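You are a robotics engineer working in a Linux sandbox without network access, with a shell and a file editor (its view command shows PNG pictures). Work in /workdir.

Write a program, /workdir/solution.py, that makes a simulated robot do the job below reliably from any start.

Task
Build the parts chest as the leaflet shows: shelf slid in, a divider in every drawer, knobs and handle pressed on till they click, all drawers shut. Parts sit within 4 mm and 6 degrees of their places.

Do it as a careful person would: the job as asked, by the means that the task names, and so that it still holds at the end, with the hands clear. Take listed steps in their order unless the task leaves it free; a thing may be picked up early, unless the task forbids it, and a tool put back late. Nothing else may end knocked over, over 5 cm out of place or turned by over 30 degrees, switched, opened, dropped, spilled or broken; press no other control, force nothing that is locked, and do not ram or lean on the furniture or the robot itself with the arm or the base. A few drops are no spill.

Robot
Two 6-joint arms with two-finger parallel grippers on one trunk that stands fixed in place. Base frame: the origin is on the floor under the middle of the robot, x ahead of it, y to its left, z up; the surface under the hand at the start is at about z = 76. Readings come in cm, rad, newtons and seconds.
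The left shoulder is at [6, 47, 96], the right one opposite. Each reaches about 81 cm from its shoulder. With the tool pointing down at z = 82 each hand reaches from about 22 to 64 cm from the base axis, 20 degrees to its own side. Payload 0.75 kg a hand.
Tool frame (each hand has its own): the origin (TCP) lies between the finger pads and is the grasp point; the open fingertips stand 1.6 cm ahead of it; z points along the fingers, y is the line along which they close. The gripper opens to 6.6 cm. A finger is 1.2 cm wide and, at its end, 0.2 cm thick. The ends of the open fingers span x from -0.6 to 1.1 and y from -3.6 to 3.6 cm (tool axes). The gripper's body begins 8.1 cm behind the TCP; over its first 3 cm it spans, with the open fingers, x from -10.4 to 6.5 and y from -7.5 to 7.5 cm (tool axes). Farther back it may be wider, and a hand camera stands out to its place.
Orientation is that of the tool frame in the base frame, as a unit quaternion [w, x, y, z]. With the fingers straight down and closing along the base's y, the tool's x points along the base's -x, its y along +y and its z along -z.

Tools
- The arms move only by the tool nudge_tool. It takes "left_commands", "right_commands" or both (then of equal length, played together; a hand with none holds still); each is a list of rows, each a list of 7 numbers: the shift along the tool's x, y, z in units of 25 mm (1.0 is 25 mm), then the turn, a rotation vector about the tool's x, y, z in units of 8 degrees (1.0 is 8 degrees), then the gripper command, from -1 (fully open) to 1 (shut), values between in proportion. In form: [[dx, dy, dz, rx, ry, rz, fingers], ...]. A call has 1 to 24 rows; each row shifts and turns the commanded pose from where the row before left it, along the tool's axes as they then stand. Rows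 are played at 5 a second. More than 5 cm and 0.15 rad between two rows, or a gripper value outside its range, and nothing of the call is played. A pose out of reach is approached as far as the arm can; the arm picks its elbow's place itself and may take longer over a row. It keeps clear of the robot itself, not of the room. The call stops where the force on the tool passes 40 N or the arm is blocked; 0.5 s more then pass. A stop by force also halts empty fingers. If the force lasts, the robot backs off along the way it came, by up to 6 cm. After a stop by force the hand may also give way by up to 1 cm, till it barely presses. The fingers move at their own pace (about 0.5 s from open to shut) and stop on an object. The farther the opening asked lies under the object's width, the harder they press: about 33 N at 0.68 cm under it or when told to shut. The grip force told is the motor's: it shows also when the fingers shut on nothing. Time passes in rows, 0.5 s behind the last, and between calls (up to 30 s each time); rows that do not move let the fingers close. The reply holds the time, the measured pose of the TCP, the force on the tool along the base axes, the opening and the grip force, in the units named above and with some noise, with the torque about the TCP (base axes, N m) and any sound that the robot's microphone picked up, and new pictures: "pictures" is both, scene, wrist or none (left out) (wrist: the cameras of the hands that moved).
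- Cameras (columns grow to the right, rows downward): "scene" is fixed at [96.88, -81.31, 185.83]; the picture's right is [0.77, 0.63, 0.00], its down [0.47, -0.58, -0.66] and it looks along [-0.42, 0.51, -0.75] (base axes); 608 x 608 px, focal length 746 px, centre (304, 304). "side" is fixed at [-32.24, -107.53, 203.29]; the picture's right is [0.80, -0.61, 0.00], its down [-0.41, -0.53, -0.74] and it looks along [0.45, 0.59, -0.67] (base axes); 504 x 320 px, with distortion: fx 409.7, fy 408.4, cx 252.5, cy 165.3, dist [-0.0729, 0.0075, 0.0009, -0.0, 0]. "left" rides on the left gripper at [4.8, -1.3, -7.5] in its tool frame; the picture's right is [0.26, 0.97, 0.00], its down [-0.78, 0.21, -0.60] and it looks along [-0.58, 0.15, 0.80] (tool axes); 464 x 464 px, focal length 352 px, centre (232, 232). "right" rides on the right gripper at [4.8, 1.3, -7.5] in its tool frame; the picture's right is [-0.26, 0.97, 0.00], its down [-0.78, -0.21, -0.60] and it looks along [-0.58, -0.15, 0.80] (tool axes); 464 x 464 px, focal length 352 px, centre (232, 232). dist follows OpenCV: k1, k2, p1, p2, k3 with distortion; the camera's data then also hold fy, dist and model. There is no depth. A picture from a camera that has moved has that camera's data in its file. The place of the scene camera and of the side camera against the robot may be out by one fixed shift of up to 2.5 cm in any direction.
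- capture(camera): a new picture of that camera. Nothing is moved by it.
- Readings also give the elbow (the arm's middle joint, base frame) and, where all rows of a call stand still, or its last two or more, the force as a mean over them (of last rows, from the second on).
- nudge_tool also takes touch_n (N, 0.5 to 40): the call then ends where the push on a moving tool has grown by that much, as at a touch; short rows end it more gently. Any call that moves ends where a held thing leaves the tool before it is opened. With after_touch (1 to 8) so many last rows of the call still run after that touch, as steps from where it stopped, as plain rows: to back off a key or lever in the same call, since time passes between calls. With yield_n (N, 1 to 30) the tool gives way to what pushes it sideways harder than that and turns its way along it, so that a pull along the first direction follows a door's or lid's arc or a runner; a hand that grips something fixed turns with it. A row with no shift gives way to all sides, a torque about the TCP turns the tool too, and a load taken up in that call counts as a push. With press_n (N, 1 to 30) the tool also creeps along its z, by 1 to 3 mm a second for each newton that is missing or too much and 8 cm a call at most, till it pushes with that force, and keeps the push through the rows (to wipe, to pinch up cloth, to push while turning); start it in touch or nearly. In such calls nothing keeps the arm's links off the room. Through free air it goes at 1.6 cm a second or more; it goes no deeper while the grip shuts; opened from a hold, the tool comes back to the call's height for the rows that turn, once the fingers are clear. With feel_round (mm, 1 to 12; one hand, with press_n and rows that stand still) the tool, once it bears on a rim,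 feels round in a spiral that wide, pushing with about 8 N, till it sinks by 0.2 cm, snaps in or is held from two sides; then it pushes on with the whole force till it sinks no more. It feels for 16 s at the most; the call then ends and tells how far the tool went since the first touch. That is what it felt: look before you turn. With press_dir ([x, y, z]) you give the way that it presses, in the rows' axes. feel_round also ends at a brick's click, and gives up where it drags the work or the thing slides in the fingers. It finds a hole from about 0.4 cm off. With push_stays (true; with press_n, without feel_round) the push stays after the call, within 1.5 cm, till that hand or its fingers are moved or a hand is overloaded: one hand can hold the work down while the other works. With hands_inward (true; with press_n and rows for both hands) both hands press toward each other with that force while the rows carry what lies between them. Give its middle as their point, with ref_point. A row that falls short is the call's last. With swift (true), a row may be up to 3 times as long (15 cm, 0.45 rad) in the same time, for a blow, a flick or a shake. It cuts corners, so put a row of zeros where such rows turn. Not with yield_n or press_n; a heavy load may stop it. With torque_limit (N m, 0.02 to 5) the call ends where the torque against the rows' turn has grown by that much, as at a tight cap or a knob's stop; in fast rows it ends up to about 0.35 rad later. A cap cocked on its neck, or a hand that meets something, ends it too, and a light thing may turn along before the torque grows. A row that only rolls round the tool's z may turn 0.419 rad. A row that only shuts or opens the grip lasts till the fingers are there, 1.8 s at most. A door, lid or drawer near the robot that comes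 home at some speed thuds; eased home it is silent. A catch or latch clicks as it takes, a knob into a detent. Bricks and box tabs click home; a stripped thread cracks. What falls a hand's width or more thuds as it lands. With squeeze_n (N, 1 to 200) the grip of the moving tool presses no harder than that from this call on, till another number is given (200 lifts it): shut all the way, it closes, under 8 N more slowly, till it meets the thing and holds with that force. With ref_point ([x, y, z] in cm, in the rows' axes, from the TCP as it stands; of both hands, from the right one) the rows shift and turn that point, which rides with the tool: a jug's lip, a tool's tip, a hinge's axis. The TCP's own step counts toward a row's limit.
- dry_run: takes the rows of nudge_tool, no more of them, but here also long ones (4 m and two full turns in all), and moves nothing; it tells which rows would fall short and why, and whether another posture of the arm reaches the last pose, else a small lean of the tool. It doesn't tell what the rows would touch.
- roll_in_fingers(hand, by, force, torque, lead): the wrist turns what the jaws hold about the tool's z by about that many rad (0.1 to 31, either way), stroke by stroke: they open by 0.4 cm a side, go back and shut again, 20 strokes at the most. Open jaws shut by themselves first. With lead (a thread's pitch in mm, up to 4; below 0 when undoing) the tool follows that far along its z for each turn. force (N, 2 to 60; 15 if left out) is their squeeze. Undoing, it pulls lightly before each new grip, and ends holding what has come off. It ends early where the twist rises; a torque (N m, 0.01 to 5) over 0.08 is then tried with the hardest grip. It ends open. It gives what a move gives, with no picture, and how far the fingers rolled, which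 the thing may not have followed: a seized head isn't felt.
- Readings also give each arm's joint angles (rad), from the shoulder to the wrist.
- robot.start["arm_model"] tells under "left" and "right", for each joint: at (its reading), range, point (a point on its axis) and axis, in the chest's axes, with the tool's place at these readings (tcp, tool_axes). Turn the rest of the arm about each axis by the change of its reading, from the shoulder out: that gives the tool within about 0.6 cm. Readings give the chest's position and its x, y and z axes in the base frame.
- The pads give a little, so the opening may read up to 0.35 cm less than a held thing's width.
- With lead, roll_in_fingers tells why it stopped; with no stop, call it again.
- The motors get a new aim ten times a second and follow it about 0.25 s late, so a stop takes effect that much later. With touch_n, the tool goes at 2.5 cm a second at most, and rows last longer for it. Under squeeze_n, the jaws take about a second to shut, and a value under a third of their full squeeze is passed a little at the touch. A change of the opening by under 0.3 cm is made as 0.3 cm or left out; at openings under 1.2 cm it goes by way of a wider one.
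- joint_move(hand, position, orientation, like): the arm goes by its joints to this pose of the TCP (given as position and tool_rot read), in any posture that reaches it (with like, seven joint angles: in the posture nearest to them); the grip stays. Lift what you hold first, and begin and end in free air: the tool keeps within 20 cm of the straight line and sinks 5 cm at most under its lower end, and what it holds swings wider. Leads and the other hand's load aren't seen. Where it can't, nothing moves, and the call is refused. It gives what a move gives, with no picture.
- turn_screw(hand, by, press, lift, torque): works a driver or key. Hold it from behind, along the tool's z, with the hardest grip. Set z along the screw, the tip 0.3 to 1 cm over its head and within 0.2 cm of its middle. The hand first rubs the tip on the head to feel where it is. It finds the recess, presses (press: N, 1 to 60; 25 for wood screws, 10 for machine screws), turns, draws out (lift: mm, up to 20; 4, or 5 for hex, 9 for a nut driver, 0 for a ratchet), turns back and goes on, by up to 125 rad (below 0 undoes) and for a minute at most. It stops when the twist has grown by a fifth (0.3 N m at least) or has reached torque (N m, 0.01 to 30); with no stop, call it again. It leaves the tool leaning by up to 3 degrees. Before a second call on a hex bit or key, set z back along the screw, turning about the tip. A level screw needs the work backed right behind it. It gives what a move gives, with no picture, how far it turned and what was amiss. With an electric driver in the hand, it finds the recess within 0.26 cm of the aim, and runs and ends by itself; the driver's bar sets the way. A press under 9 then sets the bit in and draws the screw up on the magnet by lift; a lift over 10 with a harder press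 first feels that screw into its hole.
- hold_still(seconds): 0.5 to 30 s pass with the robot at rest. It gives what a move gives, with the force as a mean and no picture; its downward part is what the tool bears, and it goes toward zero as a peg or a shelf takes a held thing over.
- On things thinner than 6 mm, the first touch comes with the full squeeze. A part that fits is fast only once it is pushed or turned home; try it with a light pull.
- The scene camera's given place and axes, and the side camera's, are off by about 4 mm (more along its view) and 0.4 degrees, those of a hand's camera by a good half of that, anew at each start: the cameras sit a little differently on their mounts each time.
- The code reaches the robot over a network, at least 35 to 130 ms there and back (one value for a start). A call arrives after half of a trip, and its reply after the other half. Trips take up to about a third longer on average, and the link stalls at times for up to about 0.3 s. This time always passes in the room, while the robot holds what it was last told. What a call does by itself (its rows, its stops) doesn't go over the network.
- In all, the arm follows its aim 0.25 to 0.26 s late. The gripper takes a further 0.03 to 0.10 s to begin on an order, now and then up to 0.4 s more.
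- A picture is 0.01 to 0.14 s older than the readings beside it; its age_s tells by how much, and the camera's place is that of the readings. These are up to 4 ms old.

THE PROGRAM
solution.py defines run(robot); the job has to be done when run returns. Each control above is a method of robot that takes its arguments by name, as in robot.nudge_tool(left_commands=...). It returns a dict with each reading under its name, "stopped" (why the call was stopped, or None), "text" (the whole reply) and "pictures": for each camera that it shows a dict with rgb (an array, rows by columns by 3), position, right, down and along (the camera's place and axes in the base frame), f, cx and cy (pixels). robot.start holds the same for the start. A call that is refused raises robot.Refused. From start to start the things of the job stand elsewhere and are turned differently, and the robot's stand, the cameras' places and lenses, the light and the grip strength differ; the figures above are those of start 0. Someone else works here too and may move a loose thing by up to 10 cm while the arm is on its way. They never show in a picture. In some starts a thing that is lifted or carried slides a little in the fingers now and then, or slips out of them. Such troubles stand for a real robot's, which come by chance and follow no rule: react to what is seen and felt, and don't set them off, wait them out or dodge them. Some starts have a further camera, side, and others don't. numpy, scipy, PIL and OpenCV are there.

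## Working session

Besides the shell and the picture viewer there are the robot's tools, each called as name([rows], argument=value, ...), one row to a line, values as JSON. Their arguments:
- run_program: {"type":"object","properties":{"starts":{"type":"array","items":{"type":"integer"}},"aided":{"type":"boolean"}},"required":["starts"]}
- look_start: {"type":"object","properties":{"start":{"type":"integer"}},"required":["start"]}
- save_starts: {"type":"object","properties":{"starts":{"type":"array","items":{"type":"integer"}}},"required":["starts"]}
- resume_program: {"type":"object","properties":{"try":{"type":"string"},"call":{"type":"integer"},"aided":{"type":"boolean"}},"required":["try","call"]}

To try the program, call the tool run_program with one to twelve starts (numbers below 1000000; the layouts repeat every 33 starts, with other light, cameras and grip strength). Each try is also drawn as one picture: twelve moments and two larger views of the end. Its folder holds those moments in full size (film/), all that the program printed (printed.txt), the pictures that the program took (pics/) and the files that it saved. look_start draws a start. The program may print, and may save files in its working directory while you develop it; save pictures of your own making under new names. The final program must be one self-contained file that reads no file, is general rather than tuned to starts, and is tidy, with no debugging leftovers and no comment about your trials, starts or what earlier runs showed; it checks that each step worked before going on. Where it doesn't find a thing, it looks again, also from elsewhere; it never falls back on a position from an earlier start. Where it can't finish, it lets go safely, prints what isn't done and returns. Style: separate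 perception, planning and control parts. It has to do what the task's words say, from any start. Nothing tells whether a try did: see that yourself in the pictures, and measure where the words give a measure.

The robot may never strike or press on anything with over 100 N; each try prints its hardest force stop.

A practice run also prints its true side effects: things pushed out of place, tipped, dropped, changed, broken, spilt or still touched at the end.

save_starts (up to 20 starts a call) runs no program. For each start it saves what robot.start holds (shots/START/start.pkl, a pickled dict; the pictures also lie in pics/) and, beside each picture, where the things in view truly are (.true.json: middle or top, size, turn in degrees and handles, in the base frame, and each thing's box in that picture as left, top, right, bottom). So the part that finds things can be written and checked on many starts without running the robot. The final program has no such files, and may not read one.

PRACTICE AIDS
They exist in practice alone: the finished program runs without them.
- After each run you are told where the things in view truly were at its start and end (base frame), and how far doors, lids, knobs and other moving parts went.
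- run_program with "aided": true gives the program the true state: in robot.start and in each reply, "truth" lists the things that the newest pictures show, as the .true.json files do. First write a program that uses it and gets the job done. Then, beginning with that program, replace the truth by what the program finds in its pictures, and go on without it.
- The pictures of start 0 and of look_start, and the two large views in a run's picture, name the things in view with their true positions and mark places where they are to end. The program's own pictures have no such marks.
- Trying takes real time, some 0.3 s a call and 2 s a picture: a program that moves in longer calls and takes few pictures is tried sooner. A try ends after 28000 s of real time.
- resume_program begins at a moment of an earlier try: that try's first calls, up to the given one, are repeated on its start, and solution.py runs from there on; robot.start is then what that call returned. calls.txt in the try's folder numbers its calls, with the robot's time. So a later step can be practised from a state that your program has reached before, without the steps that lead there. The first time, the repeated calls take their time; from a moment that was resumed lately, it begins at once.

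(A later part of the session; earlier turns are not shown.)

```bash
cd /workdir/dev; cat src/48* src/75* src/80*
```

```text
# ---------------------------------------------------------------------------
# Perception: measuring one thing in a picture from close by
# ---------------------------------------------------------------------------


def fit_standing(thing, view, others):
    """The frame of a thing that stands on the bench, or None if it is not near its known place."""
    start = thing.frame
    if thing.shape is KNOB:
        start = aim_knob([view], apply(start, -X * KNOB_LENGTH / 2))[0]
    tilts = tilting_ways(0.15, 1.5 * DEG) if thing.shape in (SHELF, HANDLE) else tilting_ways(0.08, 0.2 * DEG)
    frame, support, count = fit_widely(thing.look, start, [view], level_ways(0.3, 3 * DEG) + tilts, others)
    log("measure", thing.shape.name, desc(frame), dd(thing.frame, frame), round(support, 2), count)
    shot("m", view, thing.placed(frame))
    return frame if support > (0.45 if distance(frame, thing.frame) < 0.4 else 0.62) else None


def fit_held(thing, frame, view, others):
    """The frame of the thing between the fingers, which may have slid from where it was believed to be."""
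    ways = held_ways(view.tool, frame, 0.2, 3 * DEG, (3 if thing.shape is CASE else 1) * DEG)
    fits = [fit_widely(thing.look, frame, [view], ways, others)]
    if fits[0][1] < 0.72:
        fits += [fit_edges(thing.look, shifted(frame, view.tool[:3, :3] @ (x, 0, z)), [view], ways, others)
                 for x, z in ((1.1, 0), (0.9, 0.9), (0, 1.1), (-0.9, 0.9), (-1.1, 0))]
    fitted, support, count = max(fits, key=lambda fit: fit[1] - 2 / (fit[2] + 1) + 0.08 * (fit is fits[0]))
    log("hold", thing.shape.name, dd(frame, fitted), round(support, 2), count, len(fits))
    shot("h", view, thing.placed(fitted))
    return fitted if support > 0.5 else frame


def fit_seated(part, target, frame, way, view):
    """How far a part is short of its seat on a target at some frame, or None if it does not show there."""
    others = [(target.shape, frame)] + [entry for other in target.fitted if other is not part
                                        for entry in other.placed(frame @ other.frame) if entry[0].opaque]
    ways = [np.r_[frame[:3, :3] @ axis * (0.3 if axis @ way else 0.07), 0, 0, 0] for axis in np.eye(3)]
    ways.append(np.r_[0, 0, 0, Z * 0.7 * DEG])
    fitted, support, count = fit_widely(part.look, frame @ part.frame, [view], ways, others)
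    log("seated", part.shape.name, dd(frame @ part.seat, fitted), round(support, 2), count, true_offset(None, part.shape, target, part.seat))
    shot("home", view, part.placed(fitted))
    return float((part.seat - inverse(frame) @ fitted)[:3, 3] @ way) if support > 0.55 and count >= 8 else None
# ---------------------------------------------------------------------------
# Control: bringing a held part into its seat by sight
# ---------------------------------------------------------------------------

DITHER = [(0, 0), (0, 0), (1, 0), (-1, 0), (0, 1), (0, -1)]


class Docking:
    """Steers the part in a hand to its seat on a target that stands on the bench or is in the other hand.

    way is the direction in which it goes in, and lead its foremost point. The two arms' ideas of
    the room differ a little: anchor is the target's frame as the part's own hand sees it.
    """

    def __init__(self, worker, hand, target, seat, way, lead):
        self.worker, self.hand, self.part, self.target = worker, hand, hand.held, target
        self.seat, self.way, self.lead = seat, way, np.array(lead, float)
        self.anchor, self.doubt = target.frame, 1.0
        self.other = worker.other(hand)
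        self.watched = self.other.held is target

    def goal(self, offset):
        """The tool's pose with the part at an offset from its seat."""
        return self.anchor @ shifted(self.seat, offset) @ inverse(self.hand.hold)

    def offset(self):
        """How far the leading point is from its seated place, along the target's axes."""
        self.follow_target()
        here = inverse(self.anchor) @ self.hand.tool @ self.hand.hold
        return apply(here, self.lead) - apply(self.seat, self.lead)

    def follow_target(self):
        if self.other.held is self.target:
            frame = self.other.tool @ self.other.hold
            self.anchor, self.target.frame = frame @ inverse(self.target.frame) @ self.anchor, frame

    def post_watcher(self, offsets, sights, bearings):
        """Sends the free hand to look at some points of the target, best along one of the bearings."""
        hand, watcher, worker = self.hand, self.other, self.worker
        tools = [self.goal(offset) for offset in offsets]
        blockers = Solids(worker.world.placed(self.part) + self.part.placed(tools[0] @ hand.hold)
                          + [(hand_shape(round(hand.opening, 1)), tools[0])])
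        bodies = [body_balls(hand.arm, tool, hand.opening) for tool in [hand.tool] + tools]
        watcher.set_opening(FULL_OPENING)
        with contextlib.suppress(NoWay):
            goal = plan_watch(watcher.arm, worker.relief(), blockers, bodies, apply(self.anchor, sights),
                              [self.anchor[:3, :3] @ unit(bearing) for bearing in bearings])
            log("WATCH", dd(self.anchor, goal @ watcher.arm.mount)[:3])
            worker.go(watcher, goal)
            self.watched = True

    def sight(self, spread):
        """Measures the part and the target in the pictures of both hands; returns the pictures."""
        hand, other, part, target = self.hand, self.other, self.part, self.target
        views = self.worker.rig.look(*[hand, other][:1 + self.watched])
        self.follow_target()
        part.frame = hand.tool @ hand.hold
        slides = held_ways(hand.tool, part.frame, 0.15, 2 * DEG)
        moves = (held_ways(other.tool, target.frame, 0.15, 2 * DEG) if other.held is target
                 else level_ways(spread, 8 * spread * DEG) + tilting_ways(0.06, 0.15 * DEG))
        apart, none = free_ways(0.15 * self.doubt, 0.35 * DEG * self.doubt), np.zeros((6, 6))
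        part_ways, target_ways = np.vstack([slides, none, none]), np.vstack([none, moves, none])
        anchor_ways = np.vstack([none, moves, ways_about(apart, part.frame, self.anchor)])
        sightings = []
        for view in views:
            if view.arm is hand.arm:
                pair = [(part.look, part.frame, part_ways), (target.look, self.anchor, anchor_ways)]
            else:
                pair = [(part.look, target.frame @ inverse(self.anchor) @ part.frame,
                         np.vstack([slides, none, -apart])), (target.look, target.frame, target_ways)]
            others = self.worker.blockers(view, part, target)
            sightings += [(shape, frame, view, others + [before[:2]], ways)
                          for (shape, frame, ways), before in zip(pair, pair[::-1])]
        mix, qualities = fit_together(sightings)
        if not any(support > 0.55 and count >= 10 for support, count in qualities[1::2]):
            raise Failure(f"the {target.shape.name} is not seen where it was")
        part.frame = nudged(part.frame, mix @ part_ways)
        target.frame, self.anchor = nudged(target.frame, mix @ target_ways), nudged(self.anchor, mix @ anchor_ways)
        if not self.watched:
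            target.frame = self.anchor
        hand.hold = inverse(hand.tool) @ part.frame
        if other.held is target:
            other.hold = inverse(other.tool) @ target.frame
        self.doubt = max(0.5, 0.7 * self.doubt)
        report(self, views)
        return views

    def move(self, offset, step=0.8):
        self.follow_target()
        self.hand.move(self.goal(offset), step)

    def steer(self, offset):
        """Moves the part to an offset from its seat, with its leading point exactly on the line."""
        self.follow_target()
        self.hand.steer(self.goal(offset), 0.06, 6, 0.8, apply(self.hand.hold, self.lead),
                        self.anchor[:3, :3] @ self.way, 0.6 * DEG)
        log("steer", self.offset() - offset)

    def attempts(self, mouth, bite, play, rise=0 * Z):
        """Takes the leading point a bite past the mouth, which lies that far before the seat, time after time.

        Pauses whenever the point is seen past the mouth and off the line by less than play.
        """
        sideways = np.array([axis for axis in np.eye(3) if axis @ self.way == 0])
        for dither in DITHER:
            line = rise + 0.4 * play * (dither @ sideways)
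            for gap, spread in ((0.8, 0.25), (0.35, 0.1)):
                self.sight(spread)
                self.steer(line - self.way * (mouth + gap))
            self.move(line - self.way * (mouth - bite), 0.4)
            self.sight(0.25)
            depth, aside = self.offset() @ self.way + mouth, sideways @ (self.offset() - rise)
            log("ENTERED", round(depth, 2), "of", bite, aside)
            if depth > 0.5 * bite and np.linalg.norm(aside) < play:
                yield
            self.move(self.offset() - self.way * (self.offset() @ self.way + mouth + 1.2))
        raise Failure(f"the {self.part.shape.name} does not go in")

    def enter(self, mouth, bite, play, rise=0 * Z):
        next(self.attempts(mouth, bite, play, rise))

    def press(self, forces):
        hands = [self.hand] + [self.other] * (self.other.held is self.target)
        point = apply(self.hand.tool @ self.hand.hold, self.lead)
        return self.worker.press(hands, self.anchor[:3, :3] @ self.way, point, forces)

    def leave(self, short, retreat):
        """Lets go of the part, which is that much short of its seat, and draws the hand back."""
        hand = self.hand
        self.worker.world.fit(self.part, self.target, self.seat, -short * self.way)
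        hand.refuge = hand.arm.within_reach(shifted(hand.tool, retreat))
        hand.release()
        hand.move(hand.refuge)
# ---------------------------------------------------------------------------
# Control: the steps of the leaflet
# ---------------------------------------------------------------------------

HOME = 0.2
KNOB_FORCES, HANDLE_FORCES = (5, 10, 14, 18, 22), (6, 13, 20, 26, 31, 36)
PATIENCE, MOST_STEPS = 7, 120


class Builder(Worker):
    """Fits the parts together."""

    def __init__(self, rig):
        super().__init__(rig)
        self.stations = Stations(self.world, self.left.arm, self.right.arm)
        self.checked = False

    def loose(self, shape, without=None):
        """The things of a shape that are not fitted anywhere and have no part of some other shape."""
        things = [thing for thing in self.world.all(shape) if not thing.parts(without)]
        if not things:
            raise Failure(f"no {shape.name} is found")
        return things

    @property
    def case(self):
        return self.loose(CASE)[0]

    def choose(self, things, worth):
        """The thing to do a step with. It counts as having failed until the step is done."""
        thing = self.stations.readiest(things, worth)
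        thing.setbacks += 1
        return thing

    def gauge(self, part, target, view):
        """Measures how far a part is from being home; returns its target's frame as seen, or None."""
        frame = self.measure(target, view)
        short = fit_seated(part, target, frame, WAYS_IN[part.shape], view)
        if short is None:
            return None
        part.home = short < HOME and part.shape is not HANDLE
        part.frame = shifted(part.seat, -WAYS_IN[part.shape] * max(short, 0.0))
        return frame

    def push_home(self, part, target):
        """Pushes a part with the shut fingertips until it is seen, or for the handle heard, to be home."""
        ways, unseen = [(arm, push) for arm in self.free_arms for push in PUSHES[part.shape]], 0
        if movable(target) and push_costs(ways, part, self.relief(target), target.frame[None]).min() == np.inf:
            self.shift(target, lambda relief, frames: push_costs(ways, part, relief, frames).min(1))
        for aside in (0, 0, 2.3, -2.3, 0):
            costs = push_costs(ways, part, self.relief(target), target.frame[None])[0]
            if costs.min() == np.inf:
                raise NoWay(f"no way to push the {part.shape.name} home")
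            arm, push = ways[costs.argmin()]
            hand = self.rig.hands[arm.side]
            log("PUSH HOME", part.shape.name, hand.side, push.yaw, push.pitch, push.lean, costs.min())
            hand.set_opening(FULL_OPENING)
            lookout = target.frame @ push_poses(part, push, distance(part.frame, part.seat))[0]
            frame = self.gauge(part, target, self.travel_and_look(hand, lookout))
            if part.home:
                return
            if frame is None:
                arm.setbacks[push] += 1
                unseen += 1
                if unseen == 3:
                    self.world.unfit(part, target)
                    break
                continue
            frame = frame @ pose(Y * aside * (part.shape is HANDLE))
            lookout, start, end = (frame @ tool for tool in push_poses(part, push, distance(part.frame, part.seat)))
            hand.open_to(0)
            hand.steer(start, 0.12, 4)
            if part.shape is HANDLE:
                hand.move(shifted(start, -0.6 * Z), 0.5)
                part.home = self.press([hand], -Z, apply(hand.tool, FINGERTIP), HANDLE_FORCES)
            else:
                hand.move(end, 0.5)
                log("pushed", dd(end, hand.tool))
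            part.frame = part.seat
            hand.follow([straight(hand.tool, start, 2.0), straight(start, lookout, 2.0)])
            if part.home:
                return
        raise Failure(f"the {part.shape.name} does not go home")

    def slide_in(self, hand, seat, rise):
        """Sets the part in a hand into the case's front, as deep as the fingers can follow."""
        part, case = hand.held, self.case
        docking = Docking(self, hand, case, seat, X, X * part.shape.high[0])
        mouth = mouth_depth(part.shape, seat)
        self.travel(hand, docking.goal(rise * Z - X * (mouth + 1.6)))
        if part.shape is SHELF:
            side = self.other(hand).arm.sign
            sights = [(CASE_FRONT - back, side * 8.2, seat[2, 3] + z) for back in (0.1, 1.5) for z in (0.7, 2, 3.5)]
            docking.post_watcher([-X * mouth, -X * 2], sights, [(1, -0.5 * side, -0.5)])
        docking.enter(mouth, 0.9, 0.5, rise * Z)
        short = shortfall(seat @ inverse(hand.hold), hand.grip.opening)
        docking.move(rise / 2 * Z - X * short)
        docking.move(-X * short)
        docking.sight(0.25)
        log("SLID", docking.offset(), -short)
        if -docking.offset()[0] > mouth - part.shape.high[0] - 0.5:
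            raise Failure(f"the {part.shape.name} sticks in the case")
        docking.leave(-docking.offset()[0], case.frame[:3, :3] @ (-3.0, 0, 2.5))

    def fit_shelf(self):
        shelf, case = self.loose(SHELF)[0], self.case
        self.shift(case, self.stations.case_for_shelf)
        hand = self.fetch(shelf, self.stations.shelf_ways(self.relief(case, shelf), case))
        if hand.grip.yaw:
            hand.hold = turned(hand.hold)
        self.slide_in(hand, SHELF_SEAT, 0.4)

    def divider_ways(self, hand):
        """The divider that the hand holds or can best take, and the ways to take it."""
        if hand.held:
            return hand.held, [(hand.arm, hand.grip, 0.0)]
        divider = self.choose(self.loose(DIVIDER), lambda relief, frames: np.full(1, np.inf))
        costs = grip_costs(hand.arm, self.relief(divider), divider.frame[None], DIVIDER_GRIPS)[0]
        if costs.min() == np.inf:
            self.make_room(divider)
        return divider, finite_ways(hand.arm, DIVIDER_GRIPS, costs)

    def fit_divider(self):
        hand = self.right
        divider, ways = self.divider_ways(hand)
        if not ways:
            return

        def worth(relief, frames):
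            return self.stations.dividing_costs(ways, relief, frames).min(1)

        drawer = self.choose(self.loose(DRAWER, DIVIDER), worth)
        self.shift(drawer, worth)
        relief = self.relief(drawer, divider)
        if not hand.held:
            self.take(hand, divider, ways[self.stations.dividing_costs(ways, relief, drawer.frame[None]).argmin()][1])
        hand.hold = min(twins(hand.hold), key=lambda hold: pose_costs(
            hand.arm, relief, (drawer.frame @ DIVIDER_SEAT @ inverse(hold))[None], hand.grip.opening)[0])
        mouth = DRAWER_TOP - GROOVE[2]
        docking = Docking(self, hand, drawer, DIVIDER_SEAT, -Z, 0 * Z)
        self.travel(hand, docking.goal(Z * (mouth + 1.5)))
        sights = [(GROOVE[0] + x, y, DRAWER_TOP + 0.2) for x in (-0.5, 0.5) for y in (-2.4, 0, 2.4)]
        docking.post_watcher([Z * mouth, 0 * Z], sights, [(1, 0, -0.7), (-1, 0, -0.7)])
        evidence = [facing_evidence(drawer, docking.anchor if view.arm is hand.arm else drawer.frame, [view],
                                    self.blockers(view, drawer)) for view in docking.sight(0.3)]
        log("FACING", np.round(evidence, 1))
        if sum(evidence) < 0:
            drawer.frame, docking.anchor, hand.hold = turned(drawer.frame), turned(docking.anchor), turned(hand.hold)
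        docking.enter(mouth, 1.3, 0.25)
        docking.move(-Z * 0.05, 0.5)
        log("DOWN", docking.offset())
        docking.leave(HOME, hovering(hand.tool)[:3, 3] - hand.tool[:3, 3])
        self.gauge(divider, drawer, self.rig.views(hand.open_to(FULL_OPENING, pictures="wrist"))[0])
        if divider.home:
            self.shift(drawer, self.stations.stored(self.stations.holding_ways))

    def fit_knob(self):
        stations = self.stations
        drawer = self.choose(self.loose(DRAWER, KNOB), functools.partial(readiness, stations.holding_ways))
        self.shift(drawer, functools.partial(readiness, stations.holding_ways))
        knob = self.choose(self.loose(KNOB), functools.partial(readiness, stations.knob_ways))
        presser = self.fetch(knob, stations.knob_ways)
        holder, grip = self.best_way(drawer, stations.holding_ways)
        frame, seat = plan_meeting(holder.arm, presser.arm, self.relief(drawer), self.world.edge, grip.pose, presser.grip.pose)
        log("MEET", desc(frame), dd(KNOB_SEAT, seat))
        waiting = frame @ seat @ presser.grip.pose
        self.travel(presser, shifted(waiting, Y * (-18 - waiting[1, 3]) + Z))
        self.take(holder, drawer, grip)
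        self.measure_hold(holder, self.travel_and_look(holder, frame @ inverse(holder.hold)))
        docking = Docking(self, presser, drawer, seat, X, X * PIN_LENGTH)
        self.travel(presser, docking.goal(-X * 4))
        docking.sight(0.25)
        docking.steer(-X * (PIN_LENGTH + 1.5))
        for _ in docking.attempts(PIN_LENGTH, 0.6, 0.3):
            fingers = apply(inverse(presser.hold), finger_points(round(presser.opening, 1)))
            if fingers[np.abs(fingers[:, 2]) < 2.5, 0].max() > 0.03:
                raise Failure("the knob has slid too far back between the fingers")
            if docking.press(KNOB_FORCES):
                break
        docking.seat = KNOB_SEAT
        docking.leave(0, Z - 5 * drawer.frame[:3, 0])
        self.park(presser)
        self.put_down(holder, stations.stored(stations.sliding_ways))

    def fit_drawer(self):
        case = self.case
        if not case.parts(DRAWER):
            self.shift(case, self.stations.case_for_drawers)
        if not all(part.home for part in case.fitted):
            return
        bay = next(bay for bay in BAYS if all(part.seat is not bay for part in case.fitted))
        ways = self.stations.bay_ways(self.relief(case), case, bay)
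        if not ways:
            return self.make_room(case)
        drawer = self.choose(self.loose(DRAWER), functools.partial(readiness, ways))
        self.slide_in(self.fetch(drawer, ways), bay, 0.27)

    def fit_handle(self):
        handle, case = self.loose(HANDLE)[0], self.case
        relief = self.relief(handle)
        hand = self.fetch(handle, self.stations.handle_ways(relief, case))
        hand.hold = twins(hand.hold)[handle_costs(hand.arm, relief, case.frame[None], hand.grip).argmin()]
        docking = Docking(self, hand, case, HANDLE_SEAT, -Z, -Z * HANDLE_PIN)
        self.travel(hand, docking.goal(Z * 3))
        sights = [(x, y, SOCKET_TOP + 0.4) for x in (-0.6, 0.6) for y in (-SOCKET_Y, SOCKET_Y)]
        gripped = np.sign(inverse(hand.hold)[1, 3])
        docking.post_watcher([Z, 0 * Z], sights, [(x, gripped, -0.8) for x in (-0.8, 0.8)])
        docking.sight(0.3)
        docking.enter(HANDLE_PIN, 0.5, 0.3)
        clicked = docking.press(HANDLE_FORCES[:2])
        docking.leave(0 if clicked else HOME, Z - 4 * hand.tool[:3, 2])

    def check_drawers(self):
        """Has every drawer looked at once more."""
        for drawer in self.case.parts(DRAWER):
            drawer.home = False
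        self.checked = True

    def undone(self):
        """The steps that are left, each with its name, in the leaflet's order."""
        holders = self.world.things + self.world.lost
        holders += [part for thing in holders for part in thing.parts(DRAWER)]
        steps = []
        for shape, step in ((SHELF, self.fit_shelf), (DIVIDER, self.fit_divider), (KNOB, self.fit_knob),
                            (DRAWER, self.fit_drawer), (HANDLE, self.fit_handle)):
            fitted = [(part, target) for target in holders for part in target.parts(shape)]
            steps += [(f"pushing a {shape.name} home", functools.partial(self.push_home, part, target))
                      for part, target in fitted if not part.home]
            steps += [(f"fitting a {shape.name}", step)] * (STOCK[shape] - len(fitted))
        return steps + [("checking that the drawers are shut", self.check_drawers)] * (not self.checked)

    def build(self):
        """Does the steps one by one. After a failure it looks the bench over and goes on from what it finds."""
        failures, recovery = 0, self.survey
        for _ in range(MOST_STEPS):
            if not self.undone() or failures >= PATIENCE:
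                return
            try:
                if recovery:
                    recovery()
                name, step = self.undone()[0]
                log("=====", name)
                step()
                failures, recovery = 0, None
                self.forget_setbacks()
            except Failure as failure:
                log("FAILURE", failure, where())
                print(f"Trying again: {failure}")
                failures, recovery = failures + 1, self.regroup if self.world.edge else self.survey

    def forget_setbacks(self):
        for hand in self.hands:
            hand.arm.setbacks.clear()
        for thing in self.world.things:
            thing.setbacks = 0


def run(robot):
    builder = Builder(Rig(robot))
    builder.build()
    builder.let_go()
    left = collections.Counter(name for name, _ in builder.undone())
    print("Not done: " + ", ".join(f"{name} ({count})" for name, count in left.items()) if left else "The chest is built.")
```

```bash
cd /workdir/dev; cat sim.py simall.sh simv.py t_take.py t_plan.py devtail.py build.py; ls
```

```text
"""ideal kinematic run of the job's planning on cached worlds: sim.py RANGE [picname]"""
from t_plan import *
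import traceback
LOG=[]
G=lib.__dict__
G.update(log=lambda *a:LOG.append(' '.join(map(str,a))),print=lambda *a:None)
class FakeRobot:
    def __init__(s,n): s.start=start_of(n)
class FakeRig(Rig):
    calls=0
    def play(s,rows,pictures='none',**o):
        s.calls+=1
        for h in rows:
            h.motors=h.aim-h.push-h.lead; h.opening=max((1-h.fingers)/2*6.6,h.grip.width if h.grip and h.fingers>.9 else 0)
            if h.push.any() and abs(h.push*STIFFNESS).max()>600: s.clicks+=1
        return dict(stopped=None,pictures={},text='')
    def views(s,r): return [None]
    def look(s,*h): return [None]
class Fake(Builder):
    def survey(s):
        for h in s.free_hands: h.move(stop_pose(h,PARKED)); h.refuge=None
        if len(s.world.blind) and s.world.all(CASE)[0].parts(SHELF):
            k=Thing(KNOB); k.frame=pose((*s.world.blind.mean(0),76.8)); s.world.things.append(k); s.world.blind=np.zeros((0,2))
    def measure(s,t,v): return t.frame
    def measure_hold(s,hand,view): hand.held.frame=hand.tool@hand.hold
    def blockers(s,*a): return []
def sight(s,spread):
    s.follow_target(); s.part.frame=s.hand.tool@s.hand.hold; return []
Docking.sight=sight
G['fit_seated']=lambda part,*a:distance(part.frame,part.seat)-.01
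def run(d):
    LOG.clear(); n=int(d.split('start')[-1]); w,arms=world_of(d)
    rig=FakeRig(FakeRobot(n))
    for k,h in rig.hands.items(): h.arm.set_calibration(arms[k].calibration)
    b=Fake(rig); b.world=b.stations.world=w; t=time.process_time()
    try: b.build(); res=f'left {len(b.undone())}' if b.undone() else 'ok'
    except Exception as e: res=f'{type(e).__name__} {e} @'+where(); LOG.append(traceback.format_exc())
    takes=[l.split()[1] for l in LOG if l.startswith('TAKE')]
    F=collections.Counter(l[8:] for l in LOG if l.startswith('FAILURE'))
    sys.stdout.write(f"{n} {' '.join(k[:3]+str(takes.count(k)) for k in dict.fromkeys(takes))} {time.process_time()-t:.0f}s {rig.calls} {res} room{sum(l.startswith('MAKE') for l in LOG)} {dict(F) or ''}\n"); sys.stdout.flush()
    open(f'/workdir/v/sim{n}.txt','w').write('\n'.join(LOG)); pickle.dump([(s.name,F) for s,F in w.placed()],open(f'/workdir/v/simw{n}.pkl','wb'))
    return w
if __name__=='__main__':
    ns=list(eval('np.r_['+sys.argv[1]+']')); ws=[run(d) for d in dirs(ns)]
    cv2.imwrite(f'../v/{sys.argv[2] if len(sys.argv)>2 else "a"}.png',mont([rimg(w) for w in ws],4,ns))
#!/bin/bash
# simall.sh RANGE1 RANGE2
timeout 570 python3 sim.py ${1:-0:16} a > /tmp/s0 2>&1 &
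timeout 570 python3 sim.py ${2:-16:33} b > /tmp/s1 2>&1; wait
cat /tmp/s0 /tmp/s1 | sed "s/no way to bring the/NB/g;s/ where it is needed//g;s/>make_room//g;s/'//g" | cut -c1-210
from t_plan import *
ns=list(eval('np.r_['+sys.argv[1]+']')); ims=[]
for n,d in zip(ns,dirs(ns)):
    w,_=world_of(d)
    if len(sys.argv)<4:
        w.things=[]
        for s,F in pickle.load(open(f'../v/simw{n}.pkl','rb')): w.things.append(Thing(SHAPES[s])); w.things[-1].frame=F
    ims.append(rimg(w,.75))
cv2.imwrite('../v/a.png',mont(ims,int(sys.argv[2]),ns))
from t_plan import *
ns=list(eval('np.r_['+sys.argv[1]+']')); lim=float(sys.argv[2])
for n,d in zip(ns,dirs(ns)):
    w,arms=world_of(d); w.blind=w.blind[:0]; R=Relief(w,*[t for t in w.things if t.shape in PARTS]); out=[]
    E=Relief(World())
    for t in w.things:
        if t.shape in PARTS:
            c=min(grip_costs(a,R,t.frame[None],GRIPS[t.shape]).min() for a in arms.values())
            e=min(grip_costs(a,E,t.frame[None],GRIPS[t.shape]).min() for a in arms.values())
            if c>lim:
                a=min(arms.values(),key=lambda a:np.linalg.norm(a.shoulder-t.frame[:3,3])); v=t.frame[:2,3]-a.shoulder[:2]
                out.append(f'{t.shape.name[:3]} r{np.hypot(*v):.0f} rel{wrap(yaw_of(t.frame)-math.atan2(v[1],v[0]))/DEG:.0f} {c:.0f}/{e:.0f}'+(f' up{rot_z(-math.atan2(v[1],v[0]))@t.frame[:3,2]}' if t.shape is SHELF else ''))
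    if out: print(n,' | '.join(out))
from lib import *
import lib
def world_of(d,redo=False):
    f=d+'/world.pkl'
    if redo or not os.path.exists(f):
        D,arms,V=load_run(d); w=World(); take_stock(w,V['tour'][:24])
        pickle.dump(([(s.name,T) for s,T in w.placed()],w.edge,w.clutter,{k:a.calibration for k,a in arms.items()},w.blind),open(f,'wb'))
    T,e,c,cal,b=pickle.load(open(f,'rb'))
    arms={k:Arm(k,start_of(int(d.split('start')[-1]))) for k in SIDES}
    for k in arms: arms[k].set_calibration(cal[k])
    w=World(); w.edge,w.clutter=e,c
    for n,F in T: w.things.append(Thing(SHAPES[n])); w.things[-1].frame=F
    if any(map(w.lacking,PARTS)): w.blind=b
    return w,arms
def rimg(w,k=.62):
    R=Relief(w)
    im=cv2.applyColorMap(np.clip(np.sqrt(R.heights)*60,0,255).astype(np.uint8),cv2.COLORMAP_JET); im[:,:int((w.edge-26)/.2)]=0
    for sh,F in w.placed():
        if sh in (DRAWER,CASE): cv2.circle(im,tuple(int(c) for c in R.cells(apply(F,(-4.3,0,0)))),3,(255,255,255),-1)
    return cv2.resize(np.ascontiguousarray(im.transpose(1,0,2)[::-1,::-1][20:-30,60:-50]),None,fx=k,fy=k,interpolation=cv2.INTER_AREA)
def dirs(ns):
    have={int(d.split('start')[-1])%33:d for d in sorted(glob.glob('/workdir/runs/0*_start*'),reverse=True) if os.path.exists(d+'/world.pkl')}
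    return [have[n] for n in ns if n in have]
import pickle, time
np.set_printoptions(precision=2, suppress=True, linewidth=200)
CALLS = []
class Spy:
    """logs all calls (without pixels, which the run folder keeps)"""
    def __init__(s, robot): s.r = robot; s.start = robot.start; s.Refused = robot.Refused; s.last = robot.start
    def __getattr__(s, name):
        f = getattr(s.r, name)
        def call(**kw):
            rep = f(**kw); s.last = rep
            CALLS.append((name, kw, {k: v for k, v in rep.items() if k != 'pictures'}))
            return rep
        return call
LOGF = open('log.txt', 'w', buffering=1)
def log(*a): print(f'[{len(CALLS)}]', *a, file=LOGF)
SAVED = {}
def keep(tag, views):
    for v in (views if isinstance(views, list) else [views]):
        SAVED.setdefault(tag, []).append(dict(png=cv2.imencode('.png', v.rgb)[1], side=v.arm.side if v.arm else None, motors=v.motors, opening=v.opening, camera=v.camera, f=v.focal, call=len(CALLS)))
FITS = []
def shot(tag, view, placed=()):
    keep(tag, view); FITS.append((tag, len(SAVED[tag]) - 1, [(s.name, f.copy()) for s, f in placed]))
def desc(F): return np.r_[F[:3, 3], yaw_of(F) / DEG, np.degrees(np.arccos(np.clip(F[2, 2], -1, 1)))]
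def dd(A, B):
    d = difference(np.eye(4), inverse(A) @ B); return np.r_[d[:3], d[3:] / DEG].round(2)
def dump(rig):
    pickle.dump(dict(calls=CALLS, saved=SAVED, cal={s: h.arm.calibration for s, h in rig.hands.items()}, white={s: h.arm.bench_colour for s, h in rig.hands.items()}, fits=FITS), open('dump.pkl', 'wb'))
def truth(rig, name):
    return [t for t in rig.robot.last.get('truth', []) if name in t['name']]
def where():
    import traceback,sys
    return '>'.join(f.name for f in traceback.extract_tb(sys.exc_info()[2])[1:])
def run(robot):
    rig = Rig(Spy(robot))
    try: experiment(rig)
    except Exception:
        import traceback; log(traceback.format_exc()); print(traceback.format_exc().splitlines()[-1][-150:])
    finally: dump(rig)
def usecal(rig, name):
    for s, c in pickle.load(open('/workdir/dev/' + name, 'rb')).items(): rig.hands[s].arm.set_calibration(c)
def st(h, tag=''):
    log(tag, h.side, 'p', h.tool[:3, 3], 'aim', h.arm.forward(h.aim + h.arm.offsets + h.sag)[:3, 3], 'F', h.force, 'open', h.opening, h.squeeze, h.rig.robot.last['stopped'], *[f'{k}={v}' for k, v in h.rig.robot.last.items() if 'allow' not in k and not k.startswith('left j') and k.split('_')[0] not in ('left', 'right', 'clock', 'text', 'pictures', 'stopped', 'chest position', 'chest axes', 'truth')])
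NAMES = {'case': 'case', 'shelf': 'ribbed shelf', 'drawer': 'steel drawer', 'divider': 'drawer divider', 'knob': 'red knob', 'handle': 'handle'}
def last_truth():
    for n, kw, r in CALLS[::-1]:
        if r.get('truth'): return r['truth']
    return []
def true_of(shape, frame):
    c = apply(frame, shape.middle); T = last_truth(); T = T['things'] if isinstance(T, dict) else T
    T = [t for t in T if NAMES[shape.name] in t['name'] and 'strip' not in t['name']]
    return min(T, key=lambda t: np.linalg.norm(t['centre'] - c)) if T else None
def true_offset(w, shape, target, seat, frame=None):
    """true centre of the part from its seated centre, in the target's axes"""
    a, b = true_of(shape, target.frame @ seat if frame is None else frame), true_of(target.shape, target.frame)
    if not a or not b: return None
    R = target.frame[:3, :3]
    if R[2, 2] > 0.999:
        yaw = (b['yaw'] + 90) * DEG; yaw += math.pi * (abs(wrap(yaw - yaw_of(target.frame))) > 1.6)
        if abs(wrap(yaw - yaw_of(target.frame))) < 0.1: R = rot_z(yaw)
    return (R.T @ (np.array(a['centre']) - b['centre']) + target.shape.middle - apply(seat, shape.middle)).round(2)
def report(d, views):
    est = apply(inverse(d.anchor) @ d.part.frame, d.part.shape.middle) - apply(d.seat, d.part.shape.middle)
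    tr = true_offset(None, d.part.shape, d.target, d.seat, d.part.frame)
    log('SIGHT', d.part.shape.name, 'lead', d.offset(), 'rot', dd(d.anchor @ d.seat, d.part.frame)[3:], 'ERR', None if tr is None else (est - tr).round(2))
    for v in views:
        own = v.arm is d.hand.arm; T = d.anchor if own else d.target.frame
        shot('o' if own else 'w', v, d.target.placed(T) + d.part.placed(T @ inverse(d.anchor) @ d.part.frame))
def extras(r):
    return [l[:200] for l in r['text'].splitlines() if not l.startswith(('left_', 'right_', 'chest', 'clock', 'stops so', 'left joints', 'right joints', 'truth'))]
def yaw_of(frame): return math.atan2(frame[1, 0], frame[0, 0])
def wrap(angle): return (angle + math.pi) % (2 * math.pi) - math.pi
import glob,sys
def source():
    return '\n\n'.join(open(f).read() for f in sorted(glob.glob('/workdir/dev/src/*.py')))
if __name__=='__main__':
    s=source()
    for t in sys.argv[1:]: s+='\n\n'+open('/workdir/dev/'+t).read()
    open('/workdir/solution.py','w').write(s)
    compile(s,'solution.py','exec')
ba.py
base0.py
build.py
cal004.pkl
cal31.pkl
crop.py
devtail.py
dv.py
e1.py
e10.py
e2.py
e3.py
e4.py
e5.py
e6.py
e7.py
e8.py
e9.py
fit1.py
fit2.py
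fv.py
kin0.py
lay.py
lg.sh
lib.py
mont.py
plot.py
show.py
sim.py
simall.sh
simv.py
src
sub.py
sv.py
t.py
t1.py
t_cal.py
t_cal2.py
t_cal3.py
t_calls.py
t_case.py
t_chk.py
t_crop.py
t_face.py
t_find.py
t_h.py
t_h2.py
t_hf.py
t_k.py
t_meet.py
t_plan.py
t_take.py
t_top.py
t_worlds.py
t_x.py
```

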